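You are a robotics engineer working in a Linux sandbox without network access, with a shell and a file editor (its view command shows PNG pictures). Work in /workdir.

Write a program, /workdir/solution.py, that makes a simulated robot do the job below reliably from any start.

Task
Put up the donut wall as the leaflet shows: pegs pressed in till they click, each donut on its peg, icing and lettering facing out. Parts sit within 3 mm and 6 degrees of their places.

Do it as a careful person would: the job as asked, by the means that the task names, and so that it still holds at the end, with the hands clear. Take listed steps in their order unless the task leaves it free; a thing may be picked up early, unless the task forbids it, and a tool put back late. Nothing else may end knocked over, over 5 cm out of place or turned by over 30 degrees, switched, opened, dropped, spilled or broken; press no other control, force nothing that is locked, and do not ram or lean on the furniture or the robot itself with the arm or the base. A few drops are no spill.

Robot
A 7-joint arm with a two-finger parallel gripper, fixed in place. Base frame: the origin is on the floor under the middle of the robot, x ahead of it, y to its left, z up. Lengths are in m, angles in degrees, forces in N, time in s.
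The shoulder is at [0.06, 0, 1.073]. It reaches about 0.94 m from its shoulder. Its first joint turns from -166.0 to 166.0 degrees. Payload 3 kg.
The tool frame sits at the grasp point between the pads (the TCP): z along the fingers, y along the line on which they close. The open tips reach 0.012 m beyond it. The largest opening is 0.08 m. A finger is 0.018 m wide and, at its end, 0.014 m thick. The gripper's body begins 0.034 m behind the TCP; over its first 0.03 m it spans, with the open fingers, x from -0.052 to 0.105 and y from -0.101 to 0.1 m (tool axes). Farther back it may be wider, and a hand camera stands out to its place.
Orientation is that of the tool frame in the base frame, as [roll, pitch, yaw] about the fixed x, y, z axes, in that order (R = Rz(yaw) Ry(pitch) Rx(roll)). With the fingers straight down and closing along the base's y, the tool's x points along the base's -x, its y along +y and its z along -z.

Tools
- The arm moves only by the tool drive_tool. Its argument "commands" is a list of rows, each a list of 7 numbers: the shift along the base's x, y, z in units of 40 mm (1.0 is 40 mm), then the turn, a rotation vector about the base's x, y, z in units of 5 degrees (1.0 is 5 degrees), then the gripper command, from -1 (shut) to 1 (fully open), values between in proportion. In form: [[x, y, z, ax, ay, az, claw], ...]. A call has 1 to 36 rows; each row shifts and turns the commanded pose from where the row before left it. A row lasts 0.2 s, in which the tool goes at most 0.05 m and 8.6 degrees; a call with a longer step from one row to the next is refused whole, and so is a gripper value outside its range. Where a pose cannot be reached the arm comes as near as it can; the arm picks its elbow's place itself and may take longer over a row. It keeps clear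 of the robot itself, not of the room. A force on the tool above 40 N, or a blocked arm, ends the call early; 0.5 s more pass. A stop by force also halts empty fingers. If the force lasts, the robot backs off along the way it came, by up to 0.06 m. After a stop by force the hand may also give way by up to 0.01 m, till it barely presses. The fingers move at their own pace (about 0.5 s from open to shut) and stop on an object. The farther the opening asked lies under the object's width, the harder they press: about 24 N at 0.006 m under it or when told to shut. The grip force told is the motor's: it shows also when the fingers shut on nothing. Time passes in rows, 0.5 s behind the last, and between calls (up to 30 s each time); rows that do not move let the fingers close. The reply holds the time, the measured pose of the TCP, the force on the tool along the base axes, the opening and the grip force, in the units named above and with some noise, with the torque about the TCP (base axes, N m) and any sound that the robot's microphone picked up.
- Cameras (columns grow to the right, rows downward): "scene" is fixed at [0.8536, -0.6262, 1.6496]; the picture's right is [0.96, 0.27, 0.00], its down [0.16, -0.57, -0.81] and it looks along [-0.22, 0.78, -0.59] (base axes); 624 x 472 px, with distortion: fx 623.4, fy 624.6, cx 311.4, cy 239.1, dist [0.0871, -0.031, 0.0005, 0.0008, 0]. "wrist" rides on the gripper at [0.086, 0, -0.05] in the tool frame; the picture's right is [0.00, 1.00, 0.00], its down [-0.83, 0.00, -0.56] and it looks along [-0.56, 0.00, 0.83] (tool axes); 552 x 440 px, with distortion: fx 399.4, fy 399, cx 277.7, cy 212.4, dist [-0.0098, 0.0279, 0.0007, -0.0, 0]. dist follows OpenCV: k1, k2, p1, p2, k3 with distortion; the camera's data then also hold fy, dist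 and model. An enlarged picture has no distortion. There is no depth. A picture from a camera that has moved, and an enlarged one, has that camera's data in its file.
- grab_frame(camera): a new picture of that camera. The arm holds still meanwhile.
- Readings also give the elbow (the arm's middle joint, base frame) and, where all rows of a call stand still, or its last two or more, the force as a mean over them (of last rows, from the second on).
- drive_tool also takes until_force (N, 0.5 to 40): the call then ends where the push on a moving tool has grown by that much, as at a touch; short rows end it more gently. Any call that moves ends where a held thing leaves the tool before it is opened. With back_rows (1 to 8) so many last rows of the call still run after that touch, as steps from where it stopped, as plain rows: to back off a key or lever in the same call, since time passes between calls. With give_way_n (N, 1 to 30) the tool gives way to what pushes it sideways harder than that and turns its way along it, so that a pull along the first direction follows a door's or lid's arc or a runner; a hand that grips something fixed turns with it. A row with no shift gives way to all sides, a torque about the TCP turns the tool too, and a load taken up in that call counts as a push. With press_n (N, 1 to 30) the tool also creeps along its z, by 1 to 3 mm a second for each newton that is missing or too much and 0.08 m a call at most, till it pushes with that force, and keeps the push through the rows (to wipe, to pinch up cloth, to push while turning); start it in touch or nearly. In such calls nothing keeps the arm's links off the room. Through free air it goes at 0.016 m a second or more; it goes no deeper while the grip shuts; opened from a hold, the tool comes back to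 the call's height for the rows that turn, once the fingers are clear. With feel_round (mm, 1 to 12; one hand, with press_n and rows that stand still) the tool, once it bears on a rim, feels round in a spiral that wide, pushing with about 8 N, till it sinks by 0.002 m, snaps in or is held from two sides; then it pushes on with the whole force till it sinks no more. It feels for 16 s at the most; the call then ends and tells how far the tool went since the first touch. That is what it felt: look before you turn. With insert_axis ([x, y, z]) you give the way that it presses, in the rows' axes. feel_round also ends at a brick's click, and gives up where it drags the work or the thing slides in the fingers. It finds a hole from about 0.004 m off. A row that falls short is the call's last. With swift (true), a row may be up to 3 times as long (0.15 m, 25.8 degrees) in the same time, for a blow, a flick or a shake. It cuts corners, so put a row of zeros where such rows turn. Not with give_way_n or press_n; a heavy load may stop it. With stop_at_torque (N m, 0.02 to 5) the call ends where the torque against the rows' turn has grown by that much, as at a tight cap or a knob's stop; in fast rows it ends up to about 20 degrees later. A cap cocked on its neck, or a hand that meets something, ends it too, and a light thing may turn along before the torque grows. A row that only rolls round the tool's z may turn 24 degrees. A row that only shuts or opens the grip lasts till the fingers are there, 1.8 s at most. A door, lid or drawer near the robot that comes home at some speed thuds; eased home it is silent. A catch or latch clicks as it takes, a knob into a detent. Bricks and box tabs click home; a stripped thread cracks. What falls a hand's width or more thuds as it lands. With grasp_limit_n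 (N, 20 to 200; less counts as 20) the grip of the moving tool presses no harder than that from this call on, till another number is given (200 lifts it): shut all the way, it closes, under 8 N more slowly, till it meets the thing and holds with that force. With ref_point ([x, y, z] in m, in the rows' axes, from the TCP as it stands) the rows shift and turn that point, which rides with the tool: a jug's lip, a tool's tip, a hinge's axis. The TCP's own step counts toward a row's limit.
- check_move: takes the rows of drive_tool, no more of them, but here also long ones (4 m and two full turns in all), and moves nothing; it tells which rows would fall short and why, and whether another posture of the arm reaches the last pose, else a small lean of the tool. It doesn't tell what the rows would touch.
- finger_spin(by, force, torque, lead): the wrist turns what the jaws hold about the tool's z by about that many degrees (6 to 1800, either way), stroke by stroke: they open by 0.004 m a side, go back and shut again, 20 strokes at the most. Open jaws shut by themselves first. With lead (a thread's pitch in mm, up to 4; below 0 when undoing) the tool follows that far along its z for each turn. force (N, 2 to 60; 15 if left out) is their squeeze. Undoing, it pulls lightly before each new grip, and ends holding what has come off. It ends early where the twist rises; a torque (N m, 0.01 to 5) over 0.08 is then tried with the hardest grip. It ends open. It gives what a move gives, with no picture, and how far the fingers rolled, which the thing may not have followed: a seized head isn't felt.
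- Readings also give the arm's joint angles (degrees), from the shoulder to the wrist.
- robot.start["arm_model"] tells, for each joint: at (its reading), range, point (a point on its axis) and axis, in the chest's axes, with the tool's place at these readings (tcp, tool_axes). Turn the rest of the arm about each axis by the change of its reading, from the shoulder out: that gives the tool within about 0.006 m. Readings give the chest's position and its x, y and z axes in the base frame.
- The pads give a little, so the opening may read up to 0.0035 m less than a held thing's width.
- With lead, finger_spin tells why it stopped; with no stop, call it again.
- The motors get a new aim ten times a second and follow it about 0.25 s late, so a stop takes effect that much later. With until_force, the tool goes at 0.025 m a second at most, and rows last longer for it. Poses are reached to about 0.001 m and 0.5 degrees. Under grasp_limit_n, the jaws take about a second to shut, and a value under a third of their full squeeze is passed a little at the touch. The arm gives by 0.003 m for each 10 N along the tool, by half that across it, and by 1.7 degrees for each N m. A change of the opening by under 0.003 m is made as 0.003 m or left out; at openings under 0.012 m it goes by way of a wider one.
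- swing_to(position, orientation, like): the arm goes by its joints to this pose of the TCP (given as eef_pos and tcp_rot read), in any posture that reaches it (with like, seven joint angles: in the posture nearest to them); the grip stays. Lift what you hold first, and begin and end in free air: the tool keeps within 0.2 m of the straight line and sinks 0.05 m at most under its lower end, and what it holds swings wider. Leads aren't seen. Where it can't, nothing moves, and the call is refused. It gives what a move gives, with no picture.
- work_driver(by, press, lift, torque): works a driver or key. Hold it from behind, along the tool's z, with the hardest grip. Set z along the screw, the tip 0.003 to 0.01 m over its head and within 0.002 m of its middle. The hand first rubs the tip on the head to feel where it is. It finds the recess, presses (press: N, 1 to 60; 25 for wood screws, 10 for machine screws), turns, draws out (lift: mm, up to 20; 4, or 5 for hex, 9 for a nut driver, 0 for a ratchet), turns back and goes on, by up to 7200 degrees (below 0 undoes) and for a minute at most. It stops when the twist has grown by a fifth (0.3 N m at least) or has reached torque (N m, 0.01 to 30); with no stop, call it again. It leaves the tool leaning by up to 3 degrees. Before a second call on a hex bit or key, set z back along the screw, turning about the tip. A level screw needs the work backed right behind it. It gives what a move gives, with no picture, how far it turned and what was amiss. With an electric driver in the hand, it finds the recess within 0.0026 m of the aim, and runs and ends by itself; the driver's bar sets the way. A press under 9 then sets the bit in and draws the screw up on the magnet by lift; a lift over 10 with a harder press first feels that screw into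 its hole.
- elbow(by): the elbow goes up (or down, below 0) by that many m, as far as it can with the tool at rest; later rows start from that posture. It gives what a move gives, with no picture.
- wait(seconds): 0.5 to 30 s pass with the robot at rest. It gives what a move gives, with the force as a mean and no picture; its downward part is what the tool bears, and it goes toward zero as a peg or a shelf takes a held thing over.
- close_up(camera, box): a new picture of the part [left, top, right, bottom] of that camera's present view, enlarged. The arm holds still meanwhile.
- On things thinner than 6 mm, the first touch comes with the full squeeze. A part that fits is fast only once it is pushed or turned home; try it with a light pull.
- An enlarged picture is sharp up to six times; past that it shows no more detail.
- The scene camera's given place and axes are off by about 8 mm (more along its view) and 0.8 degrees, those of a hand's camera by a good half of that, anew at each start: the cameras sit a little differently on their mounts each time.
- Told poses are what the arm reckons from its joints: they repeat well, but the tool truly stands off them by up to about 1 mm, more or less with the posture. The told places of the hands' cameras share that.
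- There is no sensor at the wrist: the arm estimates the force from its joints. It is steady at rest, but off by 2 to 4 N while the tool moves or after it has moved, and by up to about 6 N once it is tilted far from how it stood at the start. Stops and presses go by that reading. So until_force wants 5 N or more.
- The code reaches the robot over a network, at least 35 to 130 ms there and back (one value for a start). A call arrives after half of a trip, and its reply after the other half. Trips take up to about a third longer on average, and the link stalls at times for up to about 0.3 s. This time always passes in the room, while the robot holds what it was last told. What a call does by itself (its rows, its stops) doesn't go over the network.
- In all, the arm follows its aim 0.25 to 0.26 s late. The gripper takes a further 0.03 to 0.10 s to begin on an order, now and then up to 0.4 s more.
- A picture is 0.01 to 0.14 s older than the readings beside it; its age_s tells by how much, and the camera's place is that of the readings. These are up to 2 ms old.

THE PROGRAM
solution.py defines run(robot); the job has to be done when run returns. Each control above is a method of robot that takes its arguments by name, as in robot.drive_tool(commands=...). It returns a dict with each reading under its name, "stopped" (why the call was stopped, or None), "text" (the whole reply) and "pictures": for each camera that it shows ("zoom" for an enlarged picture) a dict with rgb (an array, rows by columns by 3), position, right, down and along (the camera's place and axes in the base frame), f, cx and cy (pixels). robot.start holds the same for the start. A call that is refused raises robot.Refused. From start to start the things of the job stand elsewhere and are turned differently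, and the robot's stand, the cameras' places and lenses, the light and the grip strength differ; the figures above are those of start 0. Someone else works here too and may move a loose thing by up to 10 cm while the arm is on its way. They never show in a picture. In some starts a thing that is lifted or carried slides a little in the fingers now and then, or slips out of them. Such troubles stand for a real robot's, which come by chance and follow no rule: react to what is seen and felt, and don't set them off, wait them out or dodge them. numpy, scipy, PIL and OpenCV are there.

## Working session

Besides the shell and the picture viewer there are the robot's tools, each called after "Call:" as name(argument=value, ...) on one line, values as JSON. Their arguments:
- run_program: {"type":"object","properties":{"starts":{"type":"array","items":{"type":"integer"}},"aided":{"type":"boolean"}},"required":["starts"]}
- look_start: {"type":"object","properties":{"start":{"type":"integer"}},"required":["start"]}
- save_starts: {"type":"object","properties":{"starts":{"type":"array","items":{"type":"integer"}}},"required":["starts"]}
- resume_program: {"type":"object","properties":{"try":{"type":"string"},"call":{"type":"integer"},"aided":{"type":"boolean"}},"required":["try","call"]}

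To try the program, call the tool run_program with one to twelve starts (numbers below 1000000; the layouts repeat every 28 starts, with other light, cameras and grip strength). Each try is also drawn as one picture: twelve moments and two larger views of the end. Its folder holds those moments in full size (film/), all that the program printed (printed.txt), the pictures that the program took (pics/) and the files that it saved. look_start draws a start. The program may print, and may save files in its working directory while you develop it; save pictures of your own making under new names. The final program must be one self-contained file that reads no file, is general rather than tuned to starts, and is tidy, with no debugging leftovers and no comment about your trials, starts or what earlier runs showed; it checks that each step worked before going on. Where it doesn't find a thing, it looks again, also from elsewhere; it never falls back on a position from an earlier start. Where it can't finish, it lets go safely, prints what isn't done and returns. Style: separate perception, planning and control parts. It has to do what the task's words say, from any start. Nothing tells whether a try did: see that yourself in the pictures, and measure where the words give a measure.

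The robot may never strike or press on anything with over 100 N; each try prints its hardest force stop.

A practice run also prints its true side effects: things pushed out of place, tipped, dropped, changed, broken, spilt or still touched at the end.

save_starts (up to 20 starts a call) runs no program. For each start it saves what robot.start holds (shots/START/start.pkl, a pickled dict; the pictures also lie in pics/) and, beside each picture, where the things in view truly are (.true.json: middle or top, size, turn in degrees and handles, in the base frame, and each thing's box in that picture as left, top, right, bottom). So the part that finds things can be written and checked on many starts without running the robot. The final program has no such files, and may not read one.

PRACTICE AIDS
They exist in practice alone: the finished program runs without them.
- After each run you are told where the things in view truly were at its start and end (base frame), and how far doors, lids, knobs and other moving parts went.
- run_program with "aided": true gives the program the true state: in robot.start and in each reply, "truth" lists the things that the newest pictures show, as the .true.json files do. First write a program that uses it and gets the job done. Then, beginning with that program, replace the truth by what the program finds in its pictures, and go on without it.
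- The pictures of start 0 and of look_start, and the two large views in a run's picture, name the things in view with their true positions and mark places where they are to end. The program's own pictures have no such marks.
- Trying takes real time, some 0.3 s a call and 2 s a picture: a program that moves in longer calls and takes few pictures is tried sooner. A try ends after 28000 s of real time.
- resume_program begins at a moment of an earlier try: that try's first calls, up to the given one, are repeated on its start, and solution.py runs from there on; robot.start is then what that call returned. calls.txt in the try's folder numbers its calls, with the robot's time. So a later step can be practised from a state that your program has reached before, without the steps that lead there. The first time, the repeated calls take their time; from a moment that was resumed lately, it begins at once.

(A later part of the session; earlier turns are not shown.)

Call:
run_program(starts=[103,104,106,110,111,107,134,162,131,132,138,139], aided=true)

```text
start 103: the program ran to its end; ended at 746 s after 512 calls; force stops 0; side effects: none; picture: runs/039_start103/film.png
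truly, at the start (base frame, m): peg board middle [0.209, 0.712, 0.856], turned 29.0 degrees; donut sign middle [0.625, 0.647, 0.761], turned 150.0 degrees; pink ring donut middle [0.5, 0.322, 0.75], turned -86.0 degrees; brown ring donut middle [0.71, 0.002, 0.75], turned 19.0 degrees; white ring donut middle [0.631, 0.128, 0.757], turned 113.0 degrees; white ring donut middle [0.484, 0.212, 0.75], turned 112.0 degrees; pink ring donut middle [0.364, 0.388, 0.75], turned 149.0 degrees; brown ring donut middle [0.757, 0.08, 0.75], turned 116.0 degrees; donut peg middle [0.242, 0.554, 0.773], turned -59.0 degrees; donut peg middle [0.283, 0.579, 0.773], turned -59.0 degrees; donut peg middle [0.324, 0.604, 0.773], turned -59.0 degrees; donut peg middle [0.267, 0.513, 0.773], turned -59.0 degrees; donut peg middle [0.308, 0.538, 0.773], turned -59.0 degrees; donut peg middle [0.349, 0.563, 0.773], turned -59.0 degrees; peg holder middle [0.295, 0.558, 0.748], turned -59.0 degrees; marble foot middle [0.559, 0.467, 0.756], turned -45.0 degrees
truly, at the end (base frame, m): peg board middle [0.554, 0.464, 0.856], turned -45.0 degrees; donut sign middle [0.553, 0.463, 0.969], turned -45.0 degrees; pink ring donut middle [0.539, 0.448, 0.828], turned 144.0 degrees; brown ring donut middle [0.538, 0.447, 0.903], turned -45.0 degrees; white ring donut middle [0.478, 0.508, 0.828], turned -44.0 degrees; white ring donut middle [0.598, 0.387, 0.903], turned 131.0 degrees; pink ring donut middle [0.478, 0.507, 0.903], turned -43.0 degrees; brown ring donut middle [0.599, 0.388, 0.828], turned 104.0 degrees; donut peg middle [0.478, 0.508, 0.831], turned -45.0 degrees; donut peg middle [0.478, 0.507, 0.905], turned 135.0 degrees; donut peg middle [0.598, 0.387, 0.905], turned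 -45.0 degrees; donut peg middle [0.538, 0.447, 0.905], turned -111.0 degrees; donut peg middle [0.539, 0.448, 0.83], turned 138.0 degrees; donut peg middle [0.599, 0.388, 0.83], turned 134.0 degrees; marble foot middle [0.559, 0.467, 0.756], turned -45.0 degrees; peg holder middle [0.295, 0.558, 0.748], turned -59.0 degrees

start 104: the program ran to its end; ended at 811 s after 517 calls; force stops 0; side effects: none; picture: runs/039_start104/film.png
truly, at the start (base frame, m): peg board middle [0.22, 0.703, 0.856], turned 58.0 degrees; donut sign middle [0.576, 0.658, 0.761], turned 76.0 degrees; pink ring donut middle [0.467, 0.354, 0.75], turned -176.0 degrees; brown ring donut middle [0.777, 0.126, 0.756], turned -109.0 degrees; white ring donut middle [0.706, 0.19, 0.757], turned 49.0 degrees; white ring donut middle [0.659, 0.282, 0.756], turned 177.0 degrees; pink ring donut middle [0.326, 0.388, 0.75], turned -135.0 degrees; brown ring donut middle [0.633, 0.032, 0.753], turned -125.0 degrees; donut peg middle [0.199, 0.517, 0.773], turned -54.0 degrees; donut peg middle [0.237, 0.545, 0.773], turned -54.0 degrees; donut peg middle [0.276, 0.573, 0.773], turned -54.0 degrees; donut peg middle [0.227, 0.478, 0.773], turned -54.0 degrees; donut peg middle [0.266, 0.506, 0.773], turned -54.0 degrees; donut peg middle [0.304, 0.535, 0.773], turned -54.0 degrees; peg holder middle [0.251, 0.526, 0.748], turned -54.0 degrees; marble foot middle [0.559, 0.467, 0.756], turned -45.0 degrees
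truly, at the end (base frame, m): peg board middle [0.555, 0.464, 0.856], turned -45.0 degrees; donut sign middle [0.555, 0.463, 0.969], turned -45.0 degrees; pink ring donut middle [0.54, 0.449, 0.828], turned -45.0 degrees; brown ring donut middle [0.6, 0.388, 0.828], turned 134.0 degrees; white ring donut middle [0.479, 0.507, 0.828], turned 134.0 degrees; white ring donut middle [0.599, 0.388, 0.903], turned -46.0 degrees; pink ring donut middle [0.479, 0.507, 0.903], turned 136.0 degrees; brown ring donut middle [0.541, 0.449, 0.903], turned 140.0 degrees; donut peg middle [0.479, 0.508, 0.905], turned -129.0 degrees; donut peg middle [0.599, 0.388, 0.906], turned -45.0 degrees; donut peg middle [0.539, 0.448, 0.905], turned 135.0 degrees; donut peg middle [0.479, 0.508, 0.83], turned -117.0 degrees; donut peg middle [0.539, 0.448, 0.831], turned 136.0 degrees; donut peg middle [0.6, 0.387, 0.831], turned 135.0 degrees; marble foot middle [0.559, 0.467, 0.756], turned -45.0 degrees; peg holder middle [0.251, 0.527, 0.748], turned -53.0 degrees

start 106: the program ran to its end; ended at 842 s after 565 calls; force stops 0; side effects: none; picture: runs/039_start106/film.png
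truly, at the start (base frame, m): peg board middle [0.728, 0.265, 0.856], turned 21.0 degrees; donut sign middle [0.879, 0.068, 0.761], turned 150.0 degrees; pink ring donut middle [0.703, -0.316, 0.75], turned -91.0 degrees; brown ring donut middle [0.614, -0.292, 0.75], turned -71.0 degrees; white ring donut middle [0.723, -0.471, 0.757], turned 19.0 degrees; white ring donut middle [0.683, -0.573, 0.754], turned -90.0 degrees; pink ring donut middle [0.617, -0.415, 0.757], turned -68.0 degrees; brown ring donut middle [0.602, -0.119, 0.75], turned -165.0 degrees; donut peg middle [0.64, 0.124, 0.773], turned -67.0 degrees; donut peg middle [0.684, 0.142, 0.773], turned -67.0 degrees; donut peg middle [0.728, 0.161, 0.773], turned -67.0 degrees; donut peg middle [0.659, 0.079, 0.773], turned -67.0 degrees; donut peg middle [0.703, 0.098, 0.773], turned -67.0 degrees; donut peg middle [0.747, 0.117, 0.773], turned -67.0 degrees
truly, at the end (base frame, m): peg board middle [0.821, -0.164, 0.856], turned -90.0 degrees; donut sign middle [0.82, -0.164, 0.969], turned -90.0 degrees; pink ring donut middle [0.799, -0.164, 0.828], turned 93.0 degrees; brown ring donut middle [0.798, -0.249, 0.828], turned 90.0 degrees; white ring donut middle [0.797, -0.249, 0.903], turned -88.0 degrees; white ring donut middle [0.797, -0.079, 0.828], turned -92.0 degrees; pink ring donut middle [0.798, -0.079, 0.903], turned 90.0 degrees; brown ring donut middle [0.797, -0.164, 0.902], turned -90.0 degrees; donut peg middle [0.798, -0.164, 0.905], turned 90.0 degrees; donut peg middle [0.798, -0.249, 0.906], turned 90.0 degrees; donut peg middle [0.798, -0.079, 0.905], turned 90.0 degrees; donut peg middle [0.798, -0.249, 0.831], turned 88.0 degrees; donut peg middle [0.798, -0.164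, 0.83], turned 90.0 degrees; donut peg middle [0.798, -0.079, 0.831], turned 23.0 degrees; marble foot middle [0.825, -0.165, 0.756], turned -90.0 degrees; peg holder middle [0.693, 0.121, 0.748], turned -67.0 degrees

start 110: the program ran to its end; ended at 927 s after 605 calls; force stops 0; side effects: none; picture: runs/039_start110/film.png
truly, at the start (base frame, m): peg board middle [0.14, 0.753, 0.856], turned 46.0 degrees; donut sign middle [0.384, 0.752, 0.761], turned 32.0 degrees; pink ring donut middle [0.472, 0.377, 0.75], turned 144.0 degrees; brown ring donut middle [0.293, 0.437, 0.75], turned 47.0 degrees; white ring donut middle [0.733, 0.343, 0.757], turned -170.0 degrees; white ring donut middle [0.724, 0.174, 0.75], turned -122.0 degrees; pink ring donut middle [0.427, 0.228, 0.75], turned 43.0 degrees; brown ring donut middle [0.58, 0.323, 0.757], turned -4.0 degrees; donut peg middle [0.146, 0.567, 0.773], turned -17.0 degrees; donut peg middle [0.161, 0.613, 0.773], turned -17.0 degrees; donut peg middle [0.175, 0.658, 0.773], turned -17.0 degrees; donut peg middle [0.192, 0.552, 0.773], turned -17.0 degrees; donut peg middle [0.206, 0.598, 0.773], turned -17.0 degrees; donut peg middle [0.221, 0.644, 0.773], turned -17.0 degrees; peg holder middle [0.183, 0.605, 0.748], turned -17.0 degrees
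truly, at the end (base frame, m): peg board middle [0.485, 0.534, 0.856], turned -45.0 degrees; donut sign middle [0.484, 0.533, 0.969], turned -45.0 degrees; pink ring donut middle [0.469, 0.518, 0.828], turned -45.0 degrees; brown ring donut middle [0.468, 0.517, 0.903], turned 135.0 degrees; white ring donut middle [0.409, 0.579, 0.828], turned -42.0 degrees; white ring donut middle [0.529, 0.458, 0.903], turned 137.0 degrees; pink ring donut middle [0.409, 0.578, 0.903], turned 130.0 degrees; brown ring donut middle [0.53, 0.458, 0.828], turned 136.0 degrees; donut peg middle [0.409, 0.578, 0.83], turned 134.0 degrees; donut peg middle [0.529, 0.456, 0.905], turned -38.0 degrees; donut peg middle [0.468, 0.517, 0.905], turned 135.0 degrees; donut peg middle [0.529, 0.457, 0.831], turned 135.0 degrees; donut peg middle [0.408, 0.577, 0.905], turned 137.0 degrees; donut peg middle [0.469, 0.517, 0.831], turned 136.0 degrees; marble foot middle [0.488, 0.537, 0.756], turned -45.0 degrees; peg holder middle [0.196, 0.612, 0.748], turned -27.0 degrees

start 111: the program ran to its end; ended at 1082 s after 660 calls; force stops 0; side effects: none; picture: runs/039_start111/film.png
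truly, at the start (base frame, m): peg board middle [0.287, 0.83, 0.856], turned 37.0 degrees; donut sign middle [0.376, 0.465, 0.761], turned 68.0 degrees; pink ring donut middle [0.636, 0.092, 0.75], turned 141.0 degrees; brown ring donut middle [0.551, 0.267, 0.75], turned 51.0 degrees; white ring donut middle [0.8, 0.355, 0.757], turned 60.0 degrees; white ring donut middle [0.904, 0.219, 0.75], turned 56.0 degrees; pink ring donut middle [0.756, 0.067, 0.754], turned -47.0 degrees; brown ring donut middle [0.457, 0.39, 0.75], turned 176.0 degrees; donut peg middle [0.297, 0.654, 0.773], turned -67.0 degrees; donut peg middle [0.342, 0.673, 0.773], turned -67.0 degrees; donut peg middle [0.386, 0.692, 0.773], turned -67.0 degrees; donut peg middle [0.316, 0.61, 0.773], turned -67.0 degrees; donut peg middle [0.36, 0.629, 0.773], turned -67.0 degrees; donut peg middle [0.405, 0.648, 0.773], turned -67.0 degrees; marble foot middle [0.594, 0.502, 0.756], turned -45.0 degrees; slate platter middle [0.754, 0.23, 0.743], turned -43.0 degrees
truly, at the end (base frame, m): peg board middle [0.59, 0.499, 0.856], turned -45.0 degrees; donut sign middle [0.59, 0.499, 0.969], turned -45.0 degrees; pink ring donut middle [0.513, 0.543, 0.903], turned -45.0 degrees; brown ring donut middle [0.634, 0.423, 0.828], turned 133.0 degrees; white ring donut middle [0.634, 0.423, 0.902], turned 146.0 degrees; white ring donut middle [0.904, 0.219, 0.75], turned 56.0 degrees; pink ring donut middle [0.574, 0.484, 0.828], turned 138.0 degrees; brown ring donut middle [0.573, 0.483, 0.902], turned -44.0 degrees; donut peg middle [0.514, 0.543, 0.906], turned -123.0 degrees; donut peg middle [0.634, 0.423, 0.905], turned -46.0 degrees; donut peg middle [0.574, 0.483, 0.905], turned 134.0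 degrees; donut peg middle [0.514, 0.544, 0.831], turned -47.0 degrees; donut peg middle [0.574, 0.484, 0.831], turned 137.0 degrees; donut peg middle [0.634, 0.423, 0.83], turned 138.0 degrees; marble foot middle [0.594, 0.502, 0.756], turned -45.0 degrees; peg holder middle [0.35, 0.65, 0.748], turned -67.0 degrees

start 107: the program ran to its end; ended at 717 s after 467 calls; force stops 0; side effects: none; picture: runs/039_start107/film.png
truly, at the start (base frame, m): peg board middle [0.349, 0.802, 0.856], turned 50.0 degrees; donut sign middle [0.563, 0.454, 0.761], turned 134.0 degrees; pink ring donut middle [0.637, 0.33, 0.75], turned -142.0 degrees; brown ring donut middle [0.424, 0.469, 0.75], turned 4.0 degrees; white ring donut middle [0.791, 0.378, 0.755], turned 160.0 degrees; white ring donut middle [0.841, 0.278, 0.757], turned 70.0 degrees; pink ring donut middle [0.715, 0.271, 0.757], turned 39.0 degrees; brown ring donut middle [0.845, 0.145, 0.755], turned -105.0 degrees; donut peg middle [0.335, 0.582, 0.773], turned -20.0 degrees; donut peg middle [0.351, 0.628, 0.773], turned -20.0 degrees; donut peg middle [0.368, 0.673, 0.773], turned -20.0 degrees; donut peg middle [0.38, 0.566, 0.773], turned -20.0 degrees; donut peg middle [0.396, 0.611, 0.773], turned -20.0 degrees; donut peg middle [0.413, 0.656, 0.773], turned -20.0 degrees; marble foot middle [0.629, 0.537, 0.756], turned -45.0 degrees; peg holder middle [0.374, 0.619, 0.748], turned -20.0 degrees
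truly, at the end (base frame, m): peg board middle [0.625, 0.534, 0.856], turned -45.0 degrees; donut sign middle [0.625, 0.533, 0.969], turned -45.0 degrees; pink ring donut middle [0.549, 0.578, 0.903], turned -46.0 degrees; brown ring donut middle [0.608, 0.517, 0.903], turned 128.0 degrees; white ring donut middle [0.669, 0.458, 0.903], turned -44.0 degrees; white ring donut middle [0.549, 0.579, 0.828], turned -45.0 degrees; pink ring donut middle [0.609, 0.519, 0.828], turned 134.0 degrees; brown ring donut middle [0.669, 0.458, 0.828], turned 134.0 degrees; donut peg middle [0.669, 0.458, 0.905], turned 135.0 degrees; donut peg middle [0.609, 0.518, 0.905], turned 135.0 degrees; donut peg middle [0.549, 0.578, 0.906], turned -112.0 degrees; donut peg middle [0.669, 0.458, 0.83], turned 133.0 degrees; donut peg middle [0.609, 0.519, 0.831], turned 136.0 degrees; donut peg middle [0.549, 0.579, 0.831], turned -140.0 degrees; marble foot middle [0.629, 0.537, 0.756], turned -45.0 degrees; peg holder middle [0.373, 0.619, 0.748], turned -20.0 degrees

start 134: the program ran to its end; ended at 942 s after 605 calls; force stops 0; side effects: none; picture: runs/039_start134/film.png
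truly, at the start (base frame, m): peg board middle [0.728, 0.265, 0.856], turned 21.0 degrees; donut sign middle [0.879, 0.068, 0.761], turned 150.0 degrees; pink ring donut middle [0.703, -0.316, 0.75], turned -91.0 degrees; brown ring donut middle [0.614, -0.292, 0.75], turned -71.0 degrees; white ring donut middle [0.723, -0.471, 0.757], turned 19.0 degrees; white ring donut middle [0.683, -0.573, 0.754], turned -90.0 degrees; pink ring donut middle [0.617, -0.415, 0.757], turned -68.0 degrees; brown ring donut middle [0.602, -0.119, 0.75], turned -165.0 degrees; donut peg middle [0.64, 0.124, 0.773], turned -67.0 degrees; donut peg middle [0.684, 0.142, 0.773], turned -67.0 degrees; donut peg middle [0.728, 0.161, 0.773], turned -67.0 degrees; donut peg middle [0.659, 0.079, 0.773], turned -67.0 degrees; donut peg middle [0.703, 0.098, 0.773], turned -67.0 degrees; donut peg middle [0.747, 0.117, 0.773], turned -67.0 degrees; peg holder middle [0.694, 0.12, 0.748], turned -67.0 degrees
truly, at the end (base frame, m): peg board middle [0.82, -0.164, 0.856], turned -90.0 degrees; donut sign middle [0.819, -0.165, 0.969], turned -90.0 degrees; pink ring donut middle [0.798, -0.165, 0.828], turned 92.0 degrees; brown ring donut middle [0.798, -0.249, 0.828], turned 90.0 degrees; white ring donut middle [0.796, -0.249, 0.903], turned -87.0 degrees; white ring donut middle [0.797, -0.079, 0.828], turned -92.0 degrees; pink ring donut middle [0.778, -0.079, 0.901], turned 90.0 degrees; brown ring donut middle [0.797, -0.164, 0.903], turned 84.0 degrees; donut peg middle [0.797, -0.164, 0.905], turned 90.0 degrees; donut peg middle [0.797, -0.249, 0.905], turned 90.0 degrees; donut peg middle [0.797, -0.079, 0.905], turned 90.0 degrees; donut peg middle [0.798, -0.249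, 0.83], turned 87.0 degrees; donut peg middle [0.798, -0.164, 0.83], turned 88.0 degrees; donut peg middle [0.798, -0.079, 0.83], turned -26.0 degrees; marble foot middle [0.825, -0.165, 0.756], turned -90.0 degrees; peg holder middle [0.693, 0.12, 0.748], turned -67.0 degrees

start 162: the program ran to its end; ended at 768 s after 526 calls; force stops 0; side effects: none; picture: runs/039_start162/film.png
truly, at the start (base frame, m): peg board middle [0.728, 0.265, 0.856], turned 21.0 degrees; donut sign middle [0.879, 0.068, 0.761], turned 150.0 degrees; pink ring donut middle [0.703, -0.316, 0.75], turned -91.0 degrees; brown ring donut middle [0.614, -0.292, 0.75], turned -71.0 degrees; white ring donut middle [0.723, -0.471, 0.757], turned 19.0 degrees; white ring donut middle [0.683, -0.573, 0.754], turned -90.0 degrees; pink ring donut middle [0.617, -0.415, 0.757], turned -68.0 degrees; brown ring donut middle [0.602, -0.119, 0.75], turned -165.0 degrees; donut peg middle [0.64, 0.124, 0.773], turned -67.0 degrees; donut peg middle [0.684, 0.142, 0.773], turned -67.0 degrees; donut peg middle [0.728, 0.161, 0.773], turned -67.0 degrees; donut peg middle [0.659, 0.079, 0.773], turned -67.0 degrees; donut peg middle [0.703, 0.098, 0.773], turned -67.0 degrees; donut peg middle [0.747, 0.117, 0.773], turned -67.0 degrees
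truly, at the end (base frame, m): peg board middle [0.821, -0.164, 0.856], turned -90.0 degrees; donut sign middle [0.82, -0.165, 0.969], turned -90.0 degrees; pink ring donut middle [0.799, -0.164, 0.828], turned 91.0 degrees; brown ring donut middle [0.798, -0.249, 0.828], turned 90.0 degrees; white ring donut middle [0.798, -0.249, 0.903], turned -87.0 degrees; white ring donut middle [0.799, -0.079, 0.828], turned -91.0 degrees; pink ring donut middle [0.798, -0.079, 0.903], turned 90.0 degrees; brown ring donut middle [0.798, -0.164, 0.903], turned -100.0 degrees; donut peg middle [0.798, -0.164, 0.905], turned 90.0 degrees; donut peg middle [0.798, -0.249, 0.906], turned 90.0 degrees; donut peg middle [0.798, -0.079, 0.905], turned 90.0 degrees; donut peg middle [0.798, -0.249, 0.831], turned 88.0 degrees; donut peg middle [0.798, -0.164, 0.831], turned 89.0 degrees; donut peg middle [0.798, -0.079, 0.831], turned -21.0 degrees; marble foot middle [0.825, -0.165, 0.756], turned -90.0 degrees; peg holder middle [0.694, 0.12, 0.748], turned -67.0 degrees

start 131: the program ran to its end; ended at 885 s after 568 calls; force stops 0; side effects: none; picture: runs/039_start131/film.png
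truly, at the start (base frame, m): peg board middle [0.209, 0.712, 0.856], turned 29.0 degrees; donut sign middle [0.625, 0.647, 0.761], turned 150.0 degrees; pink ring donut middle [0.5, 0.322, 0.75], turned -86.0 degrees; brown ring donut middle [0.71, 0.002, 0.75], turned 19.0 degrees; white ring donut middle [0.631, 0.128, 0.757], turned 113.0 degrees; white ring donut middle [0.484, 0.212, 0.75], turned 112.0 degrees; pink ring donut middle [0.364, 0.388, 0.75], turned 149.0 degrees; brown ring donut middle [0.757, 0.08, 0.75], turned 116.0 degrees; donut peg middle [0.242, 0.554, 0.773], turned -59.0 degrees; donut peg middle [0.283, 0.579, 0.773], turned -59.0 degrees; donut peg middle [0.324, 0.604, 0.773], turned -59.0 degrees; donut peg middle [0.267, 0.513, 0.773], turned -59.0 degrees; donut peg middle [0.308, 0.538, 0.773], turned -59.0 degrees; donut peg middle [0.349, 0.563, 0.773], turned -59.0 degrees; peg holder middle [0.295, 0.558, 0.748], turned -59.0 degrees; marble foot middle [0.559, 0.467, 0.756], turned -45.0 degrees
truly, at the end (base frame, m): peg board middle [0.556, 0.463, 0.856], turned -45.0 degrees; donut sign middle [0.556, 0.462, 0.969], turned -45.0 degrees; pink ring donut middle [0.54, 0.446, 0.828], turned 138.0 degrees; brown ring donut middle [0.54, 0.447, 0.903], turned 131.0 degrees; white ring donut middle [0.481, 0.506, 0.827], turned -40.0 degrees; white ring donut middle [0.6, 0.386, 0.903], turned 130.0 degrees; pink ring donut middle [0.48, 0.506, 0.903], turned -47.0 degrees; brown ring donut middle [0.601, 0.387, 0.828], turned -39.0 degrees; donut peg middle [0.48, 0.507, 0.905], turned -46.0 degrees; donut peg middle [0.6, 0.386, 0.906], turned 136.0 degrees; donut peg middle [0.54, 0.447, 0.905], turned 135.0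 degrees; donut peg middle [0.481, 0.506, 0.83], turned 163.0 degrees; donut peg middle [0.54, 0.447, 0.831], turned 138.0 degrees; donut peg middle [0.6, 0.387, 0.83], turned 134.0 degrees; marble foot middle [0.559, 0.467, 0.756], turned -45.0 degrees; peg holder middle [0.298, 0.559, 0.748], turned -58.0 degrees

start 132: the program ran to its end; ended at 784 s after 534 calls; force stops 0; side effects: none; picture: runs/039_start132/film.png
truly, at the start (base frame, m): peg board middle [0.22, 0.703, 0.856], turned 58.0 degrees; donut sign middle [0.576, 0.658, 0.761], turned 76.0 degrees; pink ring donut middle [0.467, 0.353, 0.75], turned -176.0 degrees; brown ring donut middle [0.778, 0.125, 0.756], turned -109.0 degrees; white ring donut middle [0.707, 0.19, 0.757], turned 49.0 degrees; white ring donut middle [0.659, 0.282, 0.756], turned 177.0 degrees; pink ring donut middle [0.326, 0.388, 0.75], turned -135.0 degrees; brown ring donut middle [0.633, 0.032, 0.753], turned -125.0 degrees; donut peg middle [0.199, 0.516, 0.773], turned -54.0 degrees; donut peg middle [0.237, 0.545, 0.773], turned -54.0 degrees; donut peg middle [0.276, 0.573, 0.773], turned -54.0 degrees; donut peg middle [0.227, 0.478, 0.773], turned -54.0 degrees; donut peg middle [0.266, 0.506, 0.773], turned -54.0 degrees; donut peg middle [0.304, 0.535, 0.773], turned -54.0 degrees
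truly, at the end (base frame, m): peg board middle [0.554, 0.464, 0.856], turned -45.0 degrees; donut sign middle [0.553, 0.463, 0.969], turned -45.0 degrees; pink ring donut middle [0.539, 0.448, 0.828], turned -45.0 degrees; brown ring donut middle [0.598, 0.387, 0.827], turned 134.0 degrees; white ring donut middle [0.479, 0.509, 0.828], turned 130.0 degrees; white ring donut middle [0.598, 0.387, 0.903], turned -42.0 degrees; pink ring donut middle [0.478, 0.508, 0.902], turned 137.0 degrees; brown ring donut middle [0.538, 0.447, 0.902], turned 147.0 degrees; donut peg middle [0.478, 0.507, 0.905], turned -116.0 degrees; donut peg middle [0.598, 0.387, 0.905], turned -45.0 degrees; donut peg middle [0.538, 0.447, 0.905], turned 135.0 degrees; donut peg middle [0.478, 0.508, 0.83], turned -114.0 degrees; donut peg middle [0.538, 0.448, 0.83], turned 137.0 degrees; donut peg middle [0.598, 0.388, 0.83], turned 133.0 degrees; marble foot middle [0.559, 0.467, 0.756], turned -45.0 degrees; peg holder middle [0.252, 0.525, 0.748], turned -54.0 degrees

start 138: the program ran to its end; ended at 672 s after 457 calls; force stops 0; side effects: none; picture: runs/039_start138/film.png
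truly, at the start (base frame, m): peg board middle [0.14, 0.753, 0.856], turned 46.0 degrees; donut sign middle [0.384, 0.752, 0.761], turned 32.0 degrees; pink ring donut middle [0.472, 0.377, 0.75], turned 144.0 degrees; brown ring donut middle [0.293, 0.437, 0.75], turned 47.0 degrees; white ring donut middle [0.733, 0.343, 0.757], turned -170.0 degrees; white ring donut middle [0.724, 0.174, 0.75], turned -122.0 degrees; pink ring donut middle [0.427, 0.228, 0.75], turned 43.0 degrees; brown ring donut middle [0.58, 0.323, 0.757], turned -4.0 degrees; donut peg middle [0.146, 0.567, 0.773], turned -17.0 degrees; donut peg middle [0.161, 0.613, 0.773], turned -17.0 degrees; donut peg middle [0.175, 0.658, 0.773], turned -17.0 degrees; donut peg middle [0.192, 0.552, 0.773], turned -17.0 degrees; donut peg middle [0.206, 0.598, 0.773], turned -17.0 degrees; donut peg middle [0.221, 0.644, 0.773], turned -17.0 degrees; peg holder middle [0.183, 0.605, 0.748], turned -17.0 degrees
truly, at the end (base frame, m): peg board middle [0.486, 0.534, 0.856], turned -45.0 degrees; donut sign middle [0.485, 0.534, 0.969], turned -45.0 degrees; pink ring donut middle [0.47, 0.517, 0.828], turned -44.0 degrees; brown ring donut middle [0.47, 0.518, 0.903], turned 134.0 degrees; white ring donut middle [0.41, 0.578, 0.828], turned -46.0 degrees; white ring donut middle [0.53, 0.458, 0.903], turned -46.0 degrees; pink ring donut middle [0.41, 0.578, 0.903], turned 132.0 degrees; brown ring donut middle [0.53, 0.458, 0.828], turned 136.0 degrees; donut peg middle [0.41, 0.578, 0.831], turned 135.0 degrees; donut peg middle [0.409, 0.578, 0.906], turned 135.0 degrees; donut peg middle [0.53, 0.457, 0.906], turned 135.0 degrees; donut peg middle [0.53, 0.457, 0.831], turned 136.0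 degrees; donut peg middle [0.47, 0.517, 0.831], turned 136.0 degrees; donut peg middle [0.469, 0.518, 0.906], turned 77.0 degrees; marble foot middle [0.488, 0.537, 0.756], turned -45.0 degrees; peg holder middle [0.186, 0.605, 0.748], turned -17.0 degrees

start 139: the program ran to its end; ended at 775 s after 497 calls; force stops 0; side effects: none; picture: runs/039_start139/film.png
truly, at the start (base frame, m): peg board middle [0.287, 0.83, 0.856], turned 37.0 degrees; donut sign middle [0.376, 0.465, 0.761], turned 68.0 degrees; pink ring donut middle [0.636, 0.092, 0.75], turned 141.0 degrees; brown ring donut middle [0.551, 0.267, 0.75], turned 51.0 degrees; white ring donut middle [0.8, 0.355, 0.757], turned 60.0 degrees; white ring donut middle [0.904, 0.219, 0.75], turned 56.0 degrees; pink ring donut middle [0.756, 0.067, 0.754], turned -47.0 degrees; brown ring donut middle [0.457, 0.39, 0.75], turned 176.0 degrees; donut peg middle [0.297, 0.654, 0.773], turned -67.0 degrees; donut peg middle [0.342, 0.673, 0.773], turned -67.0 degrees; donut peg middle [0.386, 0.692, 0.773], turned -67.0 degrees; donut peg middle [0.316, 0.61, 0.773], turned -67.0 degrees; donut peg middle [0.36, 0.629, 0.773], turned -67.0 degrees; donut peg middle [0.405, 0.648, 0.773], turned -67.0 degrees
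truly, at the end (base frame, m): peg board middle [0.59, 0.5, 0.856], turned -45.0 degrees; donut sign middle [0.59, 0.499, 0.969], turned -45.0 degrees; pink ring donut middle [0.514, 0.544, 0.903], turned -45.0 degrees; brown ring donut middle [0.575, 0.484, 0.903], turned 133.0 degrees; white ring donut middle [0.634, 0.424, 0.903], turned -46.0 degrees; white ring donut middle [0.515, 0.545, 0.828], turned 126.0 degrees; pink ring donut middle [0.575, 0.484, 0.828], turned -48.0 degrees; brown ring donut middle [0.635, 0.424, 0.828], turned -45.0 degrees; donut peg middle [0.514, 0.544, 0.905], turned -175.0 degrees; donut peg middle [0.634, 0.423, 0.906], turned -46.0 degrees; donut peg middle [0.574, 0.483, 0.906], turned 135.0 degrees; donut peg middle [0.514, 0.544, 0.831], turned -175.0 degrees; donut peg middle [0.574, 0.483, 0.831], turned 136.0 degrees; donut peg middle [0.634, 0.423, 0.831], turned 135.0 degrees; marble foot middle [0.594, 0.502, 0.756], turned -45.0 degrees; peg holder middle [0.351, 0.653, 0.748], turned -66.0 degrees
```

```bash
cd /workdir; python dev/score.py runs/039_*; python dev/notes.py ': |FAIL|END' runs/039_* | cut -c1-220
```

```text
039_start103 foot moved 1.4 | board [-2.  1. -0.] tilt 91 | sign [-3.  1. -0.] t1
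     [ p92 d92 y2 out0.0 z-2.0] [ p92 d92 y-0 out0.0 z-2.0] [ p92 d92 y-4 out0.0 z-2.0] [ p91 d91 y1 out0.0 z-3.0] [ p92 d92 y9 out0.0 z-2.0] [ p92 d93 y-31 out0.0 z-2.0]
039_start104 foot moved 0.8 | board [-1.  1. -0.] tilt 90 | sign [-2.  0. -0.] t0
     [ p91 d91 y1 out0.7 z-2.0] [ p92 d92 y5 out-2.1 z-2.0] [ p91 d91 y-1 out0.0 z-3.0] [ p91 d91 y-1 out0.7 z-2.0] [ p91 d91 y-0 out-1.4 z-3.0] [ p91 d91 y-1 out-0.7 z-3.0]
039_start106 foot moved 3.4 | board [ 0.  1. -0.] tilt 90 | sign [-1.  1. -0.] t0
     [ p91 d91 y-0 out0.0 z-2.0] [ p92 d92 y-0 out1.0 z-3.0] [ p91 d91 y2 out1.0 z-3.0] [ p91 d91 y-2 out1.0 z-3.0] [ p92 d92 y3 out-1.0 z-2.0] [ p91 d91 y-0 out0.0 z-3.0]
039_start107 foot moved 0.1 | board [-1.  1. -0.] tilt 91 | sign [-2.  0. -0.] t1
     [ p91 d91 y-1 out0.0 z-3.0] [ p92 d92 y-7 out1.4 z-2.0] [ p91 d91 y1 out0.0 z-2.0] [ p91 d91 y-0 out0.0 z-3.0] [ p91 d91 y-1 out0.0 z-3.0] [ p91 d91 y-1 out0.0 z-2.0]
039_start110 foot moved 1.1 | board [-0.  0. -0.] tilt 91 | sign [-2.  0. -0.] t1
     [ p91 d91 y-5 out-1.4 z-2.0] [ p91 d91 y-0 out0.0 z-2.0] [ p92 d92 y2 out-1.4 z-2.0] [ p92 d92 y3 out-0.7 z-2.0] [ p91 d91 y-0 out-0.7 z-3.0] [ p90 d90 y1 out-1.4 z-3.0]
039_start111 foot moved 1.5 | board [-1.  1. -0.] tilt 90 | sign [-1.  1. -0.] t0
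     [ p91 d92 y0 out0.7 z-3.0] [ p93 d93 y1 out0.7 z-3.0] [ p93 d93 y11 out0.0 z-3.0] [3 NO DONUT] [ p91 d91 y3 out0.0 z-3.0] [ p92 d92 y-2 out0.0 z-2.0]
039_start131 foot moved 0.6 | board [-1. -1. -0.] tilt 90 | sign [-2. -1. -0.] t0
     [ p92 d92 y-2 out0.7 z-2.0] [ p93 d93 y-4 out0.0 z-2.0] [ p91 d91 y-5 out0.0 z-3.0] [ p93 d93 y5 out0.0 z-3.0] [ p91 d91 y3 out0.7 z-3.0] [ p91 d91 y6 out-0.7 z-2.0]
039_start132 foot moved 1.3 | board [-2.  1. -0.] tilt 91 | sign [-3.  1. -0.] t1
     [ p92 d92 y2 out-0.7 z-3.0] [ p94 d94 y12 out0.0 z-3.0] [ p92 d92 y3 out0.0 z-2.0] [ p92 d92 y-5 out-1.4 z-2.0] [ p92 d92 y-0 out-0.7 z-2.0] [ p92 d92 y-1 out0.7 z-3.0]
039_start134 foot moved 1.0 | board [-1.  1. -0.] tilt 90 | sign [-2. -0. -0.] t0
     [ p93 d93 y0 out19.0 z-4.0] [ p92 d92 y-6 out0.0 z-2.0] [ p92 d92 y3 out1.0 z-2.0] [ p92 d92 y-2 out1.0 z-2.0] [ p92 d92 y2 out-0.0 z-2.0] [ p92 d92 y0 out0.0 z-2.0]
039_start138 foot moved 1.8 | board [ 0. -1. -0.] tilt 90 | sign [-0.  0. -0.] t0
     [ p91 d91 y-3 out-0.7 z-3.0] [ p91 d91 y-1 out-0.7 z-3.0] [ p91 d91 y-1 out-0.7 z-3.0] [ p91 d91 y-1 out0.0 z-3.0] [ p91 d91 y1 out0.0 z-3.0] [ p91 d91 y1 out-0.7 z-3.0]
039_start139 foot moved 1.5 | board [-0.  1. -0.] tilt 90 | sign [-1.  1. -0.] t0
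     [ p92 d92 y0 out0.0 z-2.0] [ p91 d91 y-2 out-1.4 z-3.0] [ p90 d90 y-1 out-0.7 z-3.0] [ p91 d91 y-9 out-1.4 z-3.0] [ p91 d91 y-3 out-1.4 z-3.0] [ p91 d91 y0 out-1.4 z-3.0]
039_start162 foot moved 0.6 | board [-0.  1. -0.] tilt 90 | sign [-1. -0. -0.] t0
     [ p91 d91 y0 out0.0 z-2.0] [ p92 d92 y-10 out0.0 z-2.0] [ p91 d91 y3 out0.0 z-3.0] [ p91 d91 y-1 out-1.0 z-3.0] [ p91 d91 y1 out-1.0 z-3.0] [ p91 d91 y0 out0.0 z-3.0]
== runs/039_start103
  509 END:  []
== runs/039_start104
  45 put up board: the board is not where it was
  514 END:  []
== runs/039_start106
  261 hang donut: it slipped out of the fingers
  309 drive_tool {'grasp_limit_n': 20} t 465 p [0.7226, -0.4681, 0.7639] F [0.8, 0.2, 0.2] op 0.0450 g 8.3 stopped in row 1: the held thing left the tool; the commanded pos
  391 hang donut: the donut had to be laid out first
  444 hang donut: it slipped out of the fingers
  562 END:  []
== runs/039_start107
  227 drive_tool {'grasp_limit_n': 20} t 365 p [0.6362, 0.3297, 0.7547] F [-1.4, -0.2, -0.1] op 0.0503 g 0.4 stopped in row 1: the held thing left the tool; the commanded p
  255 hang donut: the donut is not where it was
  296 drive_tool {'grasp_limit_n': 20} t 467 p [0.7908, 0.3753, 0.7621] F [-1.1, 0.1, 0.6] op 0.0504 g 0.0 stopped in row 1: the held thing left the tool; the commanded pos
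  357 hang donut: the donut had to be laid out first
  464 END:  []
== runs/039_start110
  1 drive_tool  t 1 p [-0.1056, 0.4371, 1.0346] F [-0.9, -0.6, -0.8] op 0.0799 g 0.1 stopped in row 2: the arm was blocked (arm near the robot's body); the
  99 press peg: the peg is not where it was
  203 swing_to  t 316 p [0.3253, 0.5037, 0.8734] F [0.7, 0.0, 1.4] op 0.0000 g 22.7 the held thing left the tool; the commanded pose is now the measured o ['heard: thud']
  203 press peg: it slipped out of the fingers
  243 press peg: the peg had to be set down anew first
  265 press peg: the fingers missed their hold
  359 drive_tool {'grasp_limit_n': 20} t 566 p [0.2948, 0.4377, 0.7552] F [-2.5, -0.3, 0.5] op 0.0500 g 0.0 stopped in row 1: the held thing left the tool; the commanded po
  442 swing_to  t 683 p [0.5527, 0.1837, 0.8546] F [1.8, -0.7, 1.1] op 0.0500 g 0.1 the held thing left the tool; the commanded pose is now the measured o ['heard: thud']
  446 hang donut: it slipped out of the fingers
  489 hang donut: the donut had to be laid out first
  602 END:  []
== runs/039_start111
  72 put up sign: the sign did not go onto the tab
  270 drive_tool {'grasp_limit_n': 20} t 478 p [0.6362, 0.0907, 0.7547] F [0.0, 1.0, 2.2] op 0.0501 g 0.1 stopped in row 1: the held thing left the tool; the commanded pose
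  401 hang donut: found no way to lay the donut out
  409 hang donut: found no way to lay the donut out
  657 END:  ['donut 4 (white) is not hung']
== runs/039_start131
  304 hang donut: the donut has slid too far in the fingers
  335 hang donut: the donut has slid too far in the fingers
  565 END:  []
== runs/039_start132
  531 END:  []
== runs/039_start134
  391 hang donut: the donut had to be laid out first
  448 hang donut: it slipped out of the fingers
  500 hang donut: the donut had to be laid out first
  602 END:  []
== runs/039_start138
  454 END:  []
== runs/039_start139
  334 hang donut: found no way to lay the donut out
  369 hang donut: the donut had to be laid out first
  494 END:  []
== runs/039_start162
  281 hang donut: the donut is not where it was
  381 hang donut: the donut had to be laid out first
  523 END:  []
```

```bash
cd /workdir && grep -n "## donut\|## lean\|## slid" runs/039_start134/log.txt | cut -c1-120 | head -70; grep "PIC" runs/039_start134/log.txt | tail -12
```

```text
259:## slid [ 1.6  0.5 -3.4] 0.61
264:## slid [  5.5   4.1 -10.4] 0.19
300:## slid [-0.4 -2.1 -0.6] 0.87
306:## slid [-2.5 -2.2 -0.4] 0.88
309:## slid [-2.8 -2.2 -0.6] 0.88
339:## slid [0. 0. 0.] 0.97
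344:## slid [0. 0. 0.] 0.97
359:## donut 0 not seen
360:## donut 1 [-0.1 -0.3  1.6] [ 0.7 -2.1  0. ]
361:## donut 2 [-0.5 -0.2  0.5] [ 0.3 -0.3 -0. ]
362:## lean -0.88
382:## slid [0.2 0.2 0. ] 1.0
397:## donut 0 not seen
398:## donut 1 [-0.4 -0.1  0.1] [ 0.  -1.2 -0. ]
399:## donut 2 [-0.4 -0.2  0.5] [ 0.5 -0.3  0. ]
400:## lean -1.01
423:## donut 0 not seen
424:## donut 1 [-0.6 -0.1 -0.1] [ 0.7 -1.1  0. ]
425:## donut 2 [-0.6 -0.2  0.4] [ 0.7 -0.1  0. ]
426:## lean -0.06
487:## slid [ 0.4 -0.3  0. ] 0.97
492:## slid [ 0.4 -0.3  0. ] 0.83
522:## slid [-0.3 -3.8 -0.8] 0.93
530:## slid [ 5.   4.  -7.4] 0.39
615:## slid [-1.1 -1.6 -2.4] 0.84
620:## slid [-1.1 -1.6 -2.4] 0.86
650:## slid [-1.6 -1.6  0.6] 0.95
655:## slid [-3.1 -1.   0.6] 0.96
660:## slid [-3.8 -1.2  0.6] 0.96
676:## donut 0 not seen
677:## donut 1 [-0.5 -0.2 -0. ] [ 1.  -2.1  0. ]
678:## donut 2 [-0.3 -0.1  0.5] [ 0.6 -0.7  0. ]
679:## donut 3 [1.1 0.3 0.3] [-0.8 -0.5  0. ]
680:## donut 4 [1.3 0.5 1.4] [ 1.6 -2.3  0. ]
681:## donut 5 [ 1.   0.2 -0.7] [ 0.1 -3.7  0. ]
682:## lean -0.18
706:## slid [-1.3 -0.2  1. ] 0.64
709:## slid [1.3 0.7 0. ] 0.63
724:## donut 0 not seen
725:## donut 1 [-0.5 -0.1  0.1] [ 0.6 -1.4  0. ]
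726:## donut 2 [-0.3 -0.1  0.6] [ 0.6 -0.4 -0. ]
727:## donut 3 [1.2 0.2 0.4] [-0.8 -0.8 -0. ]
728:## donut 4 [ 1.3 -0.2 -0.1] [-0.1 -3.2 -0. ]
729:## donut 5 [ 1.2  0.2 -0.4] [-0.3 -4.2  0. ]
730:## lean -0.39
565 PIC #119 inspect>wall_views>view
567 PIC #120 inspect>wall_views>view
569 PIC #121 inspect>wall_views>view
573 PIC #122 move_donut
583 PIC #123 move_donut>clasp
590 PIC #124 move_donut>release_donut
592 PIC #125 move_donut>release_donut
598 PIC #126 inspect>wall_views>view
600 PIC #127 inspect>wall_views>view
602 PIC #128 inspect>wall_views>view
604 PIC #129 
605 PIC #130 
```

```bash
cd /workdir && sed -n '/^38[0-9] /,/^470 /p' runs/039_start111/log.txt | grep -v swing_to | cut -c1-170 | head -90
```

```text
380 PIC #65 move_donut>clasp
381 drive_tool  t 639 p [0.6267, 0.4162, 0.9073] F [1.4, 1.4, -0.1] op 0.0507 g 1.6 q [-27, 66, 63, 114, 152, 45, -38]  
382 drive_tool  t 640 p [0.6299, 0.4192, 0.9078] F [1.5, 1.5, 0.4] op 0.0507 g 1.7 q [-26, 66, 62, 113, 152, 45, -38]  
383 PIC #66 move_donut>release_donut
## slid [0. 0. 0.] 1.0
384 drive_tool {'grasp_limit_n': 200} t 642 p [0.63, 0.4191, 0.9079] F [1.6, 1.4, 0.4] op 0.0638 g 0.1 q [-26, 66, 63, 113, 152, 45, -38]  
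385 drive_tool  t 643 p [0.5726, 0.3623, 0.9071] F [1.8, 3.1, 2.0] op 0.0638 g 0.0 q [-38, 62, 65, 129, 150, 50, -39]  
388 PIC #67 inspect>wall_views>view
## wall [ 0.5  0.9 -1.2] [ 0.1 -0.4  0. ]
390 PIC #68 inspect>wall_views>view
## wall [ 0.8  1.2 -0.5] [ 0.1 -0.5 -0.1]
392 PIC #69 inspect>wall_views>view
## wall [ 0.7  1.4 -1.5] [ 0.  -0.3 -0. ]
## sign seen [array([0.0005, 0.0005, 0.0001]), array([ 0.0672, -0.6803,  0.0941])]
## donut 0 [-0.2  0.4  0.8] [1.3 0.  0. ]
## donut 1 [-0.1  0.   0.6] [ 0.6 -0.6  0. ]
## donut 2 [-0.3 -0.3 -0.3] [-0.3 -1.6 -0. ]
## lean -0.39
395 PIC #70 hang_donut>find_a_donut>flat_donut>measure_donut>close_views>view
398 PIC #71 hang_donut>find_a_donut>flat_donut>measure_donut>close_views>view
## measured white [0.9035 0.2178 0.7501] 1.0 2 0.89
401 PIC #72 hang_donut>lay_out_donut>see_table>survey>view
## hang donut: found no way to lay the donut out
404 PIC #73 hang_donut>find_a_donut>flat_donut>measure_donut>close_views>view
406 PIC #74 hang_donut>find_a_donut>flat_donut>measure_donut>close_views>view
## measured white [0.903  0.2178 0.7499] 1.0 2 0.84
409 PIC #75 hang_donut>lay_out_donut>see_table>survey>view
## hang donut: found no way to lay the donut out
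412 PIC #76 hang_donut>find_a_donut>flat_donut>measure_donut>close_views>view
414 PIC #77 hang_donut>find_a_donut>flat_donut>measure_donut>close_views>view
## measured white [0.9032 0.2178 0.7494] 2.0 2 0.81
417 PIC #78 hang_donut>lay_out_donut>see_table>survey>view
## hang donut: found no way to lay the donut out
420 PIC #79 hang_donut>find_a_donut>flat_donut>measure_donut>close_views>view
422 PIC #80 hang_donut>find_a_donut>flat_donut>measure_donut>close_views>view
## measured white [0.903  0.2177 0.7496] 2.0 2 0.85
425 PIC #81 hang_donut>lay_out_donut>see_table>survey>view
## hang donut: found no way to lay the donut out
428 PIC #82 hang_donut>find_a_donut>flat_donut>measure_donut>close_views>view
430 PIC #83 hang_donut>find_a_donut>flat_donut>measure_donut>close_views>view
## measured white [0.903  0.2175 0.7501] 1.0 2 0.89
433 PIC #84 hang_donut>lay_out_donut>see_table>survey>view
## hang donut: found no way to lay the donut out
436 PIC #85 hang_donut>find_a_donut>flat_donut>measure_donut>close_views>view
438 PIC #86 hang_donut>find_a_donut>flat_donut>measure_donut>close_views>view
## measured white [0.9031 0.2178 0.7498] 1.0 2 0.88
441 PIC #87 hang_donut>lay_out_donut>see_table>survey>view
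## hang donut: found no way to lay the donut out
444 PIC #88 hang_donut>find_a_donut>flat_donut>measure_donut>close_views>view
446 PIC #89 hang_donut>find_a_donut>flat_donut>measure_donut>close_views>view
## measured white [0.9033 0.2176 0.75  ] 1.0 2 0.91
449 PIC #90 hang_donut>lay_out_donut>see_table>survey>view
## hang donut: found no way to lay the donut out
452 PIC #91 hang_donut>find_a_donut>flat_donut>measure_donut>close_views>view
454 PIC #92 hang_donut>find_a_donut>flat_donut>measure_donut>close_views>view
## measured white [0.9031 0.2176 0.75  ] 1.0 2 0.88
457 PIC #93 hang_donut>lay_out_donut>see_table>survey>view
## hang donut: found no way to lay the donut out
460 PIC #94 hang_donut>find_a_donut>flat_donut>measure_donut>close_views>view
462 PIC #95 hang_donut>find_a_donut>flat_donut>measure_donut>close_views>view
## measured white [0.9031 0.2177 0.7499] 1.0 2 0.93
465 PIC #96 hang_donut>lay_out_donut>see_table>survey>view
## hang donut: found no way to lay the donut out
467 PIC #97 hang_donut>find_a_donut>flat_donut>measure_donut>close_views>view
469 PIC #98 hang_donut>find_a_donut>flat_donut>measure_donut>close_views>view
## measured pink [0.7549 0.0657 0.7532] 8.0 2 0.75
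```

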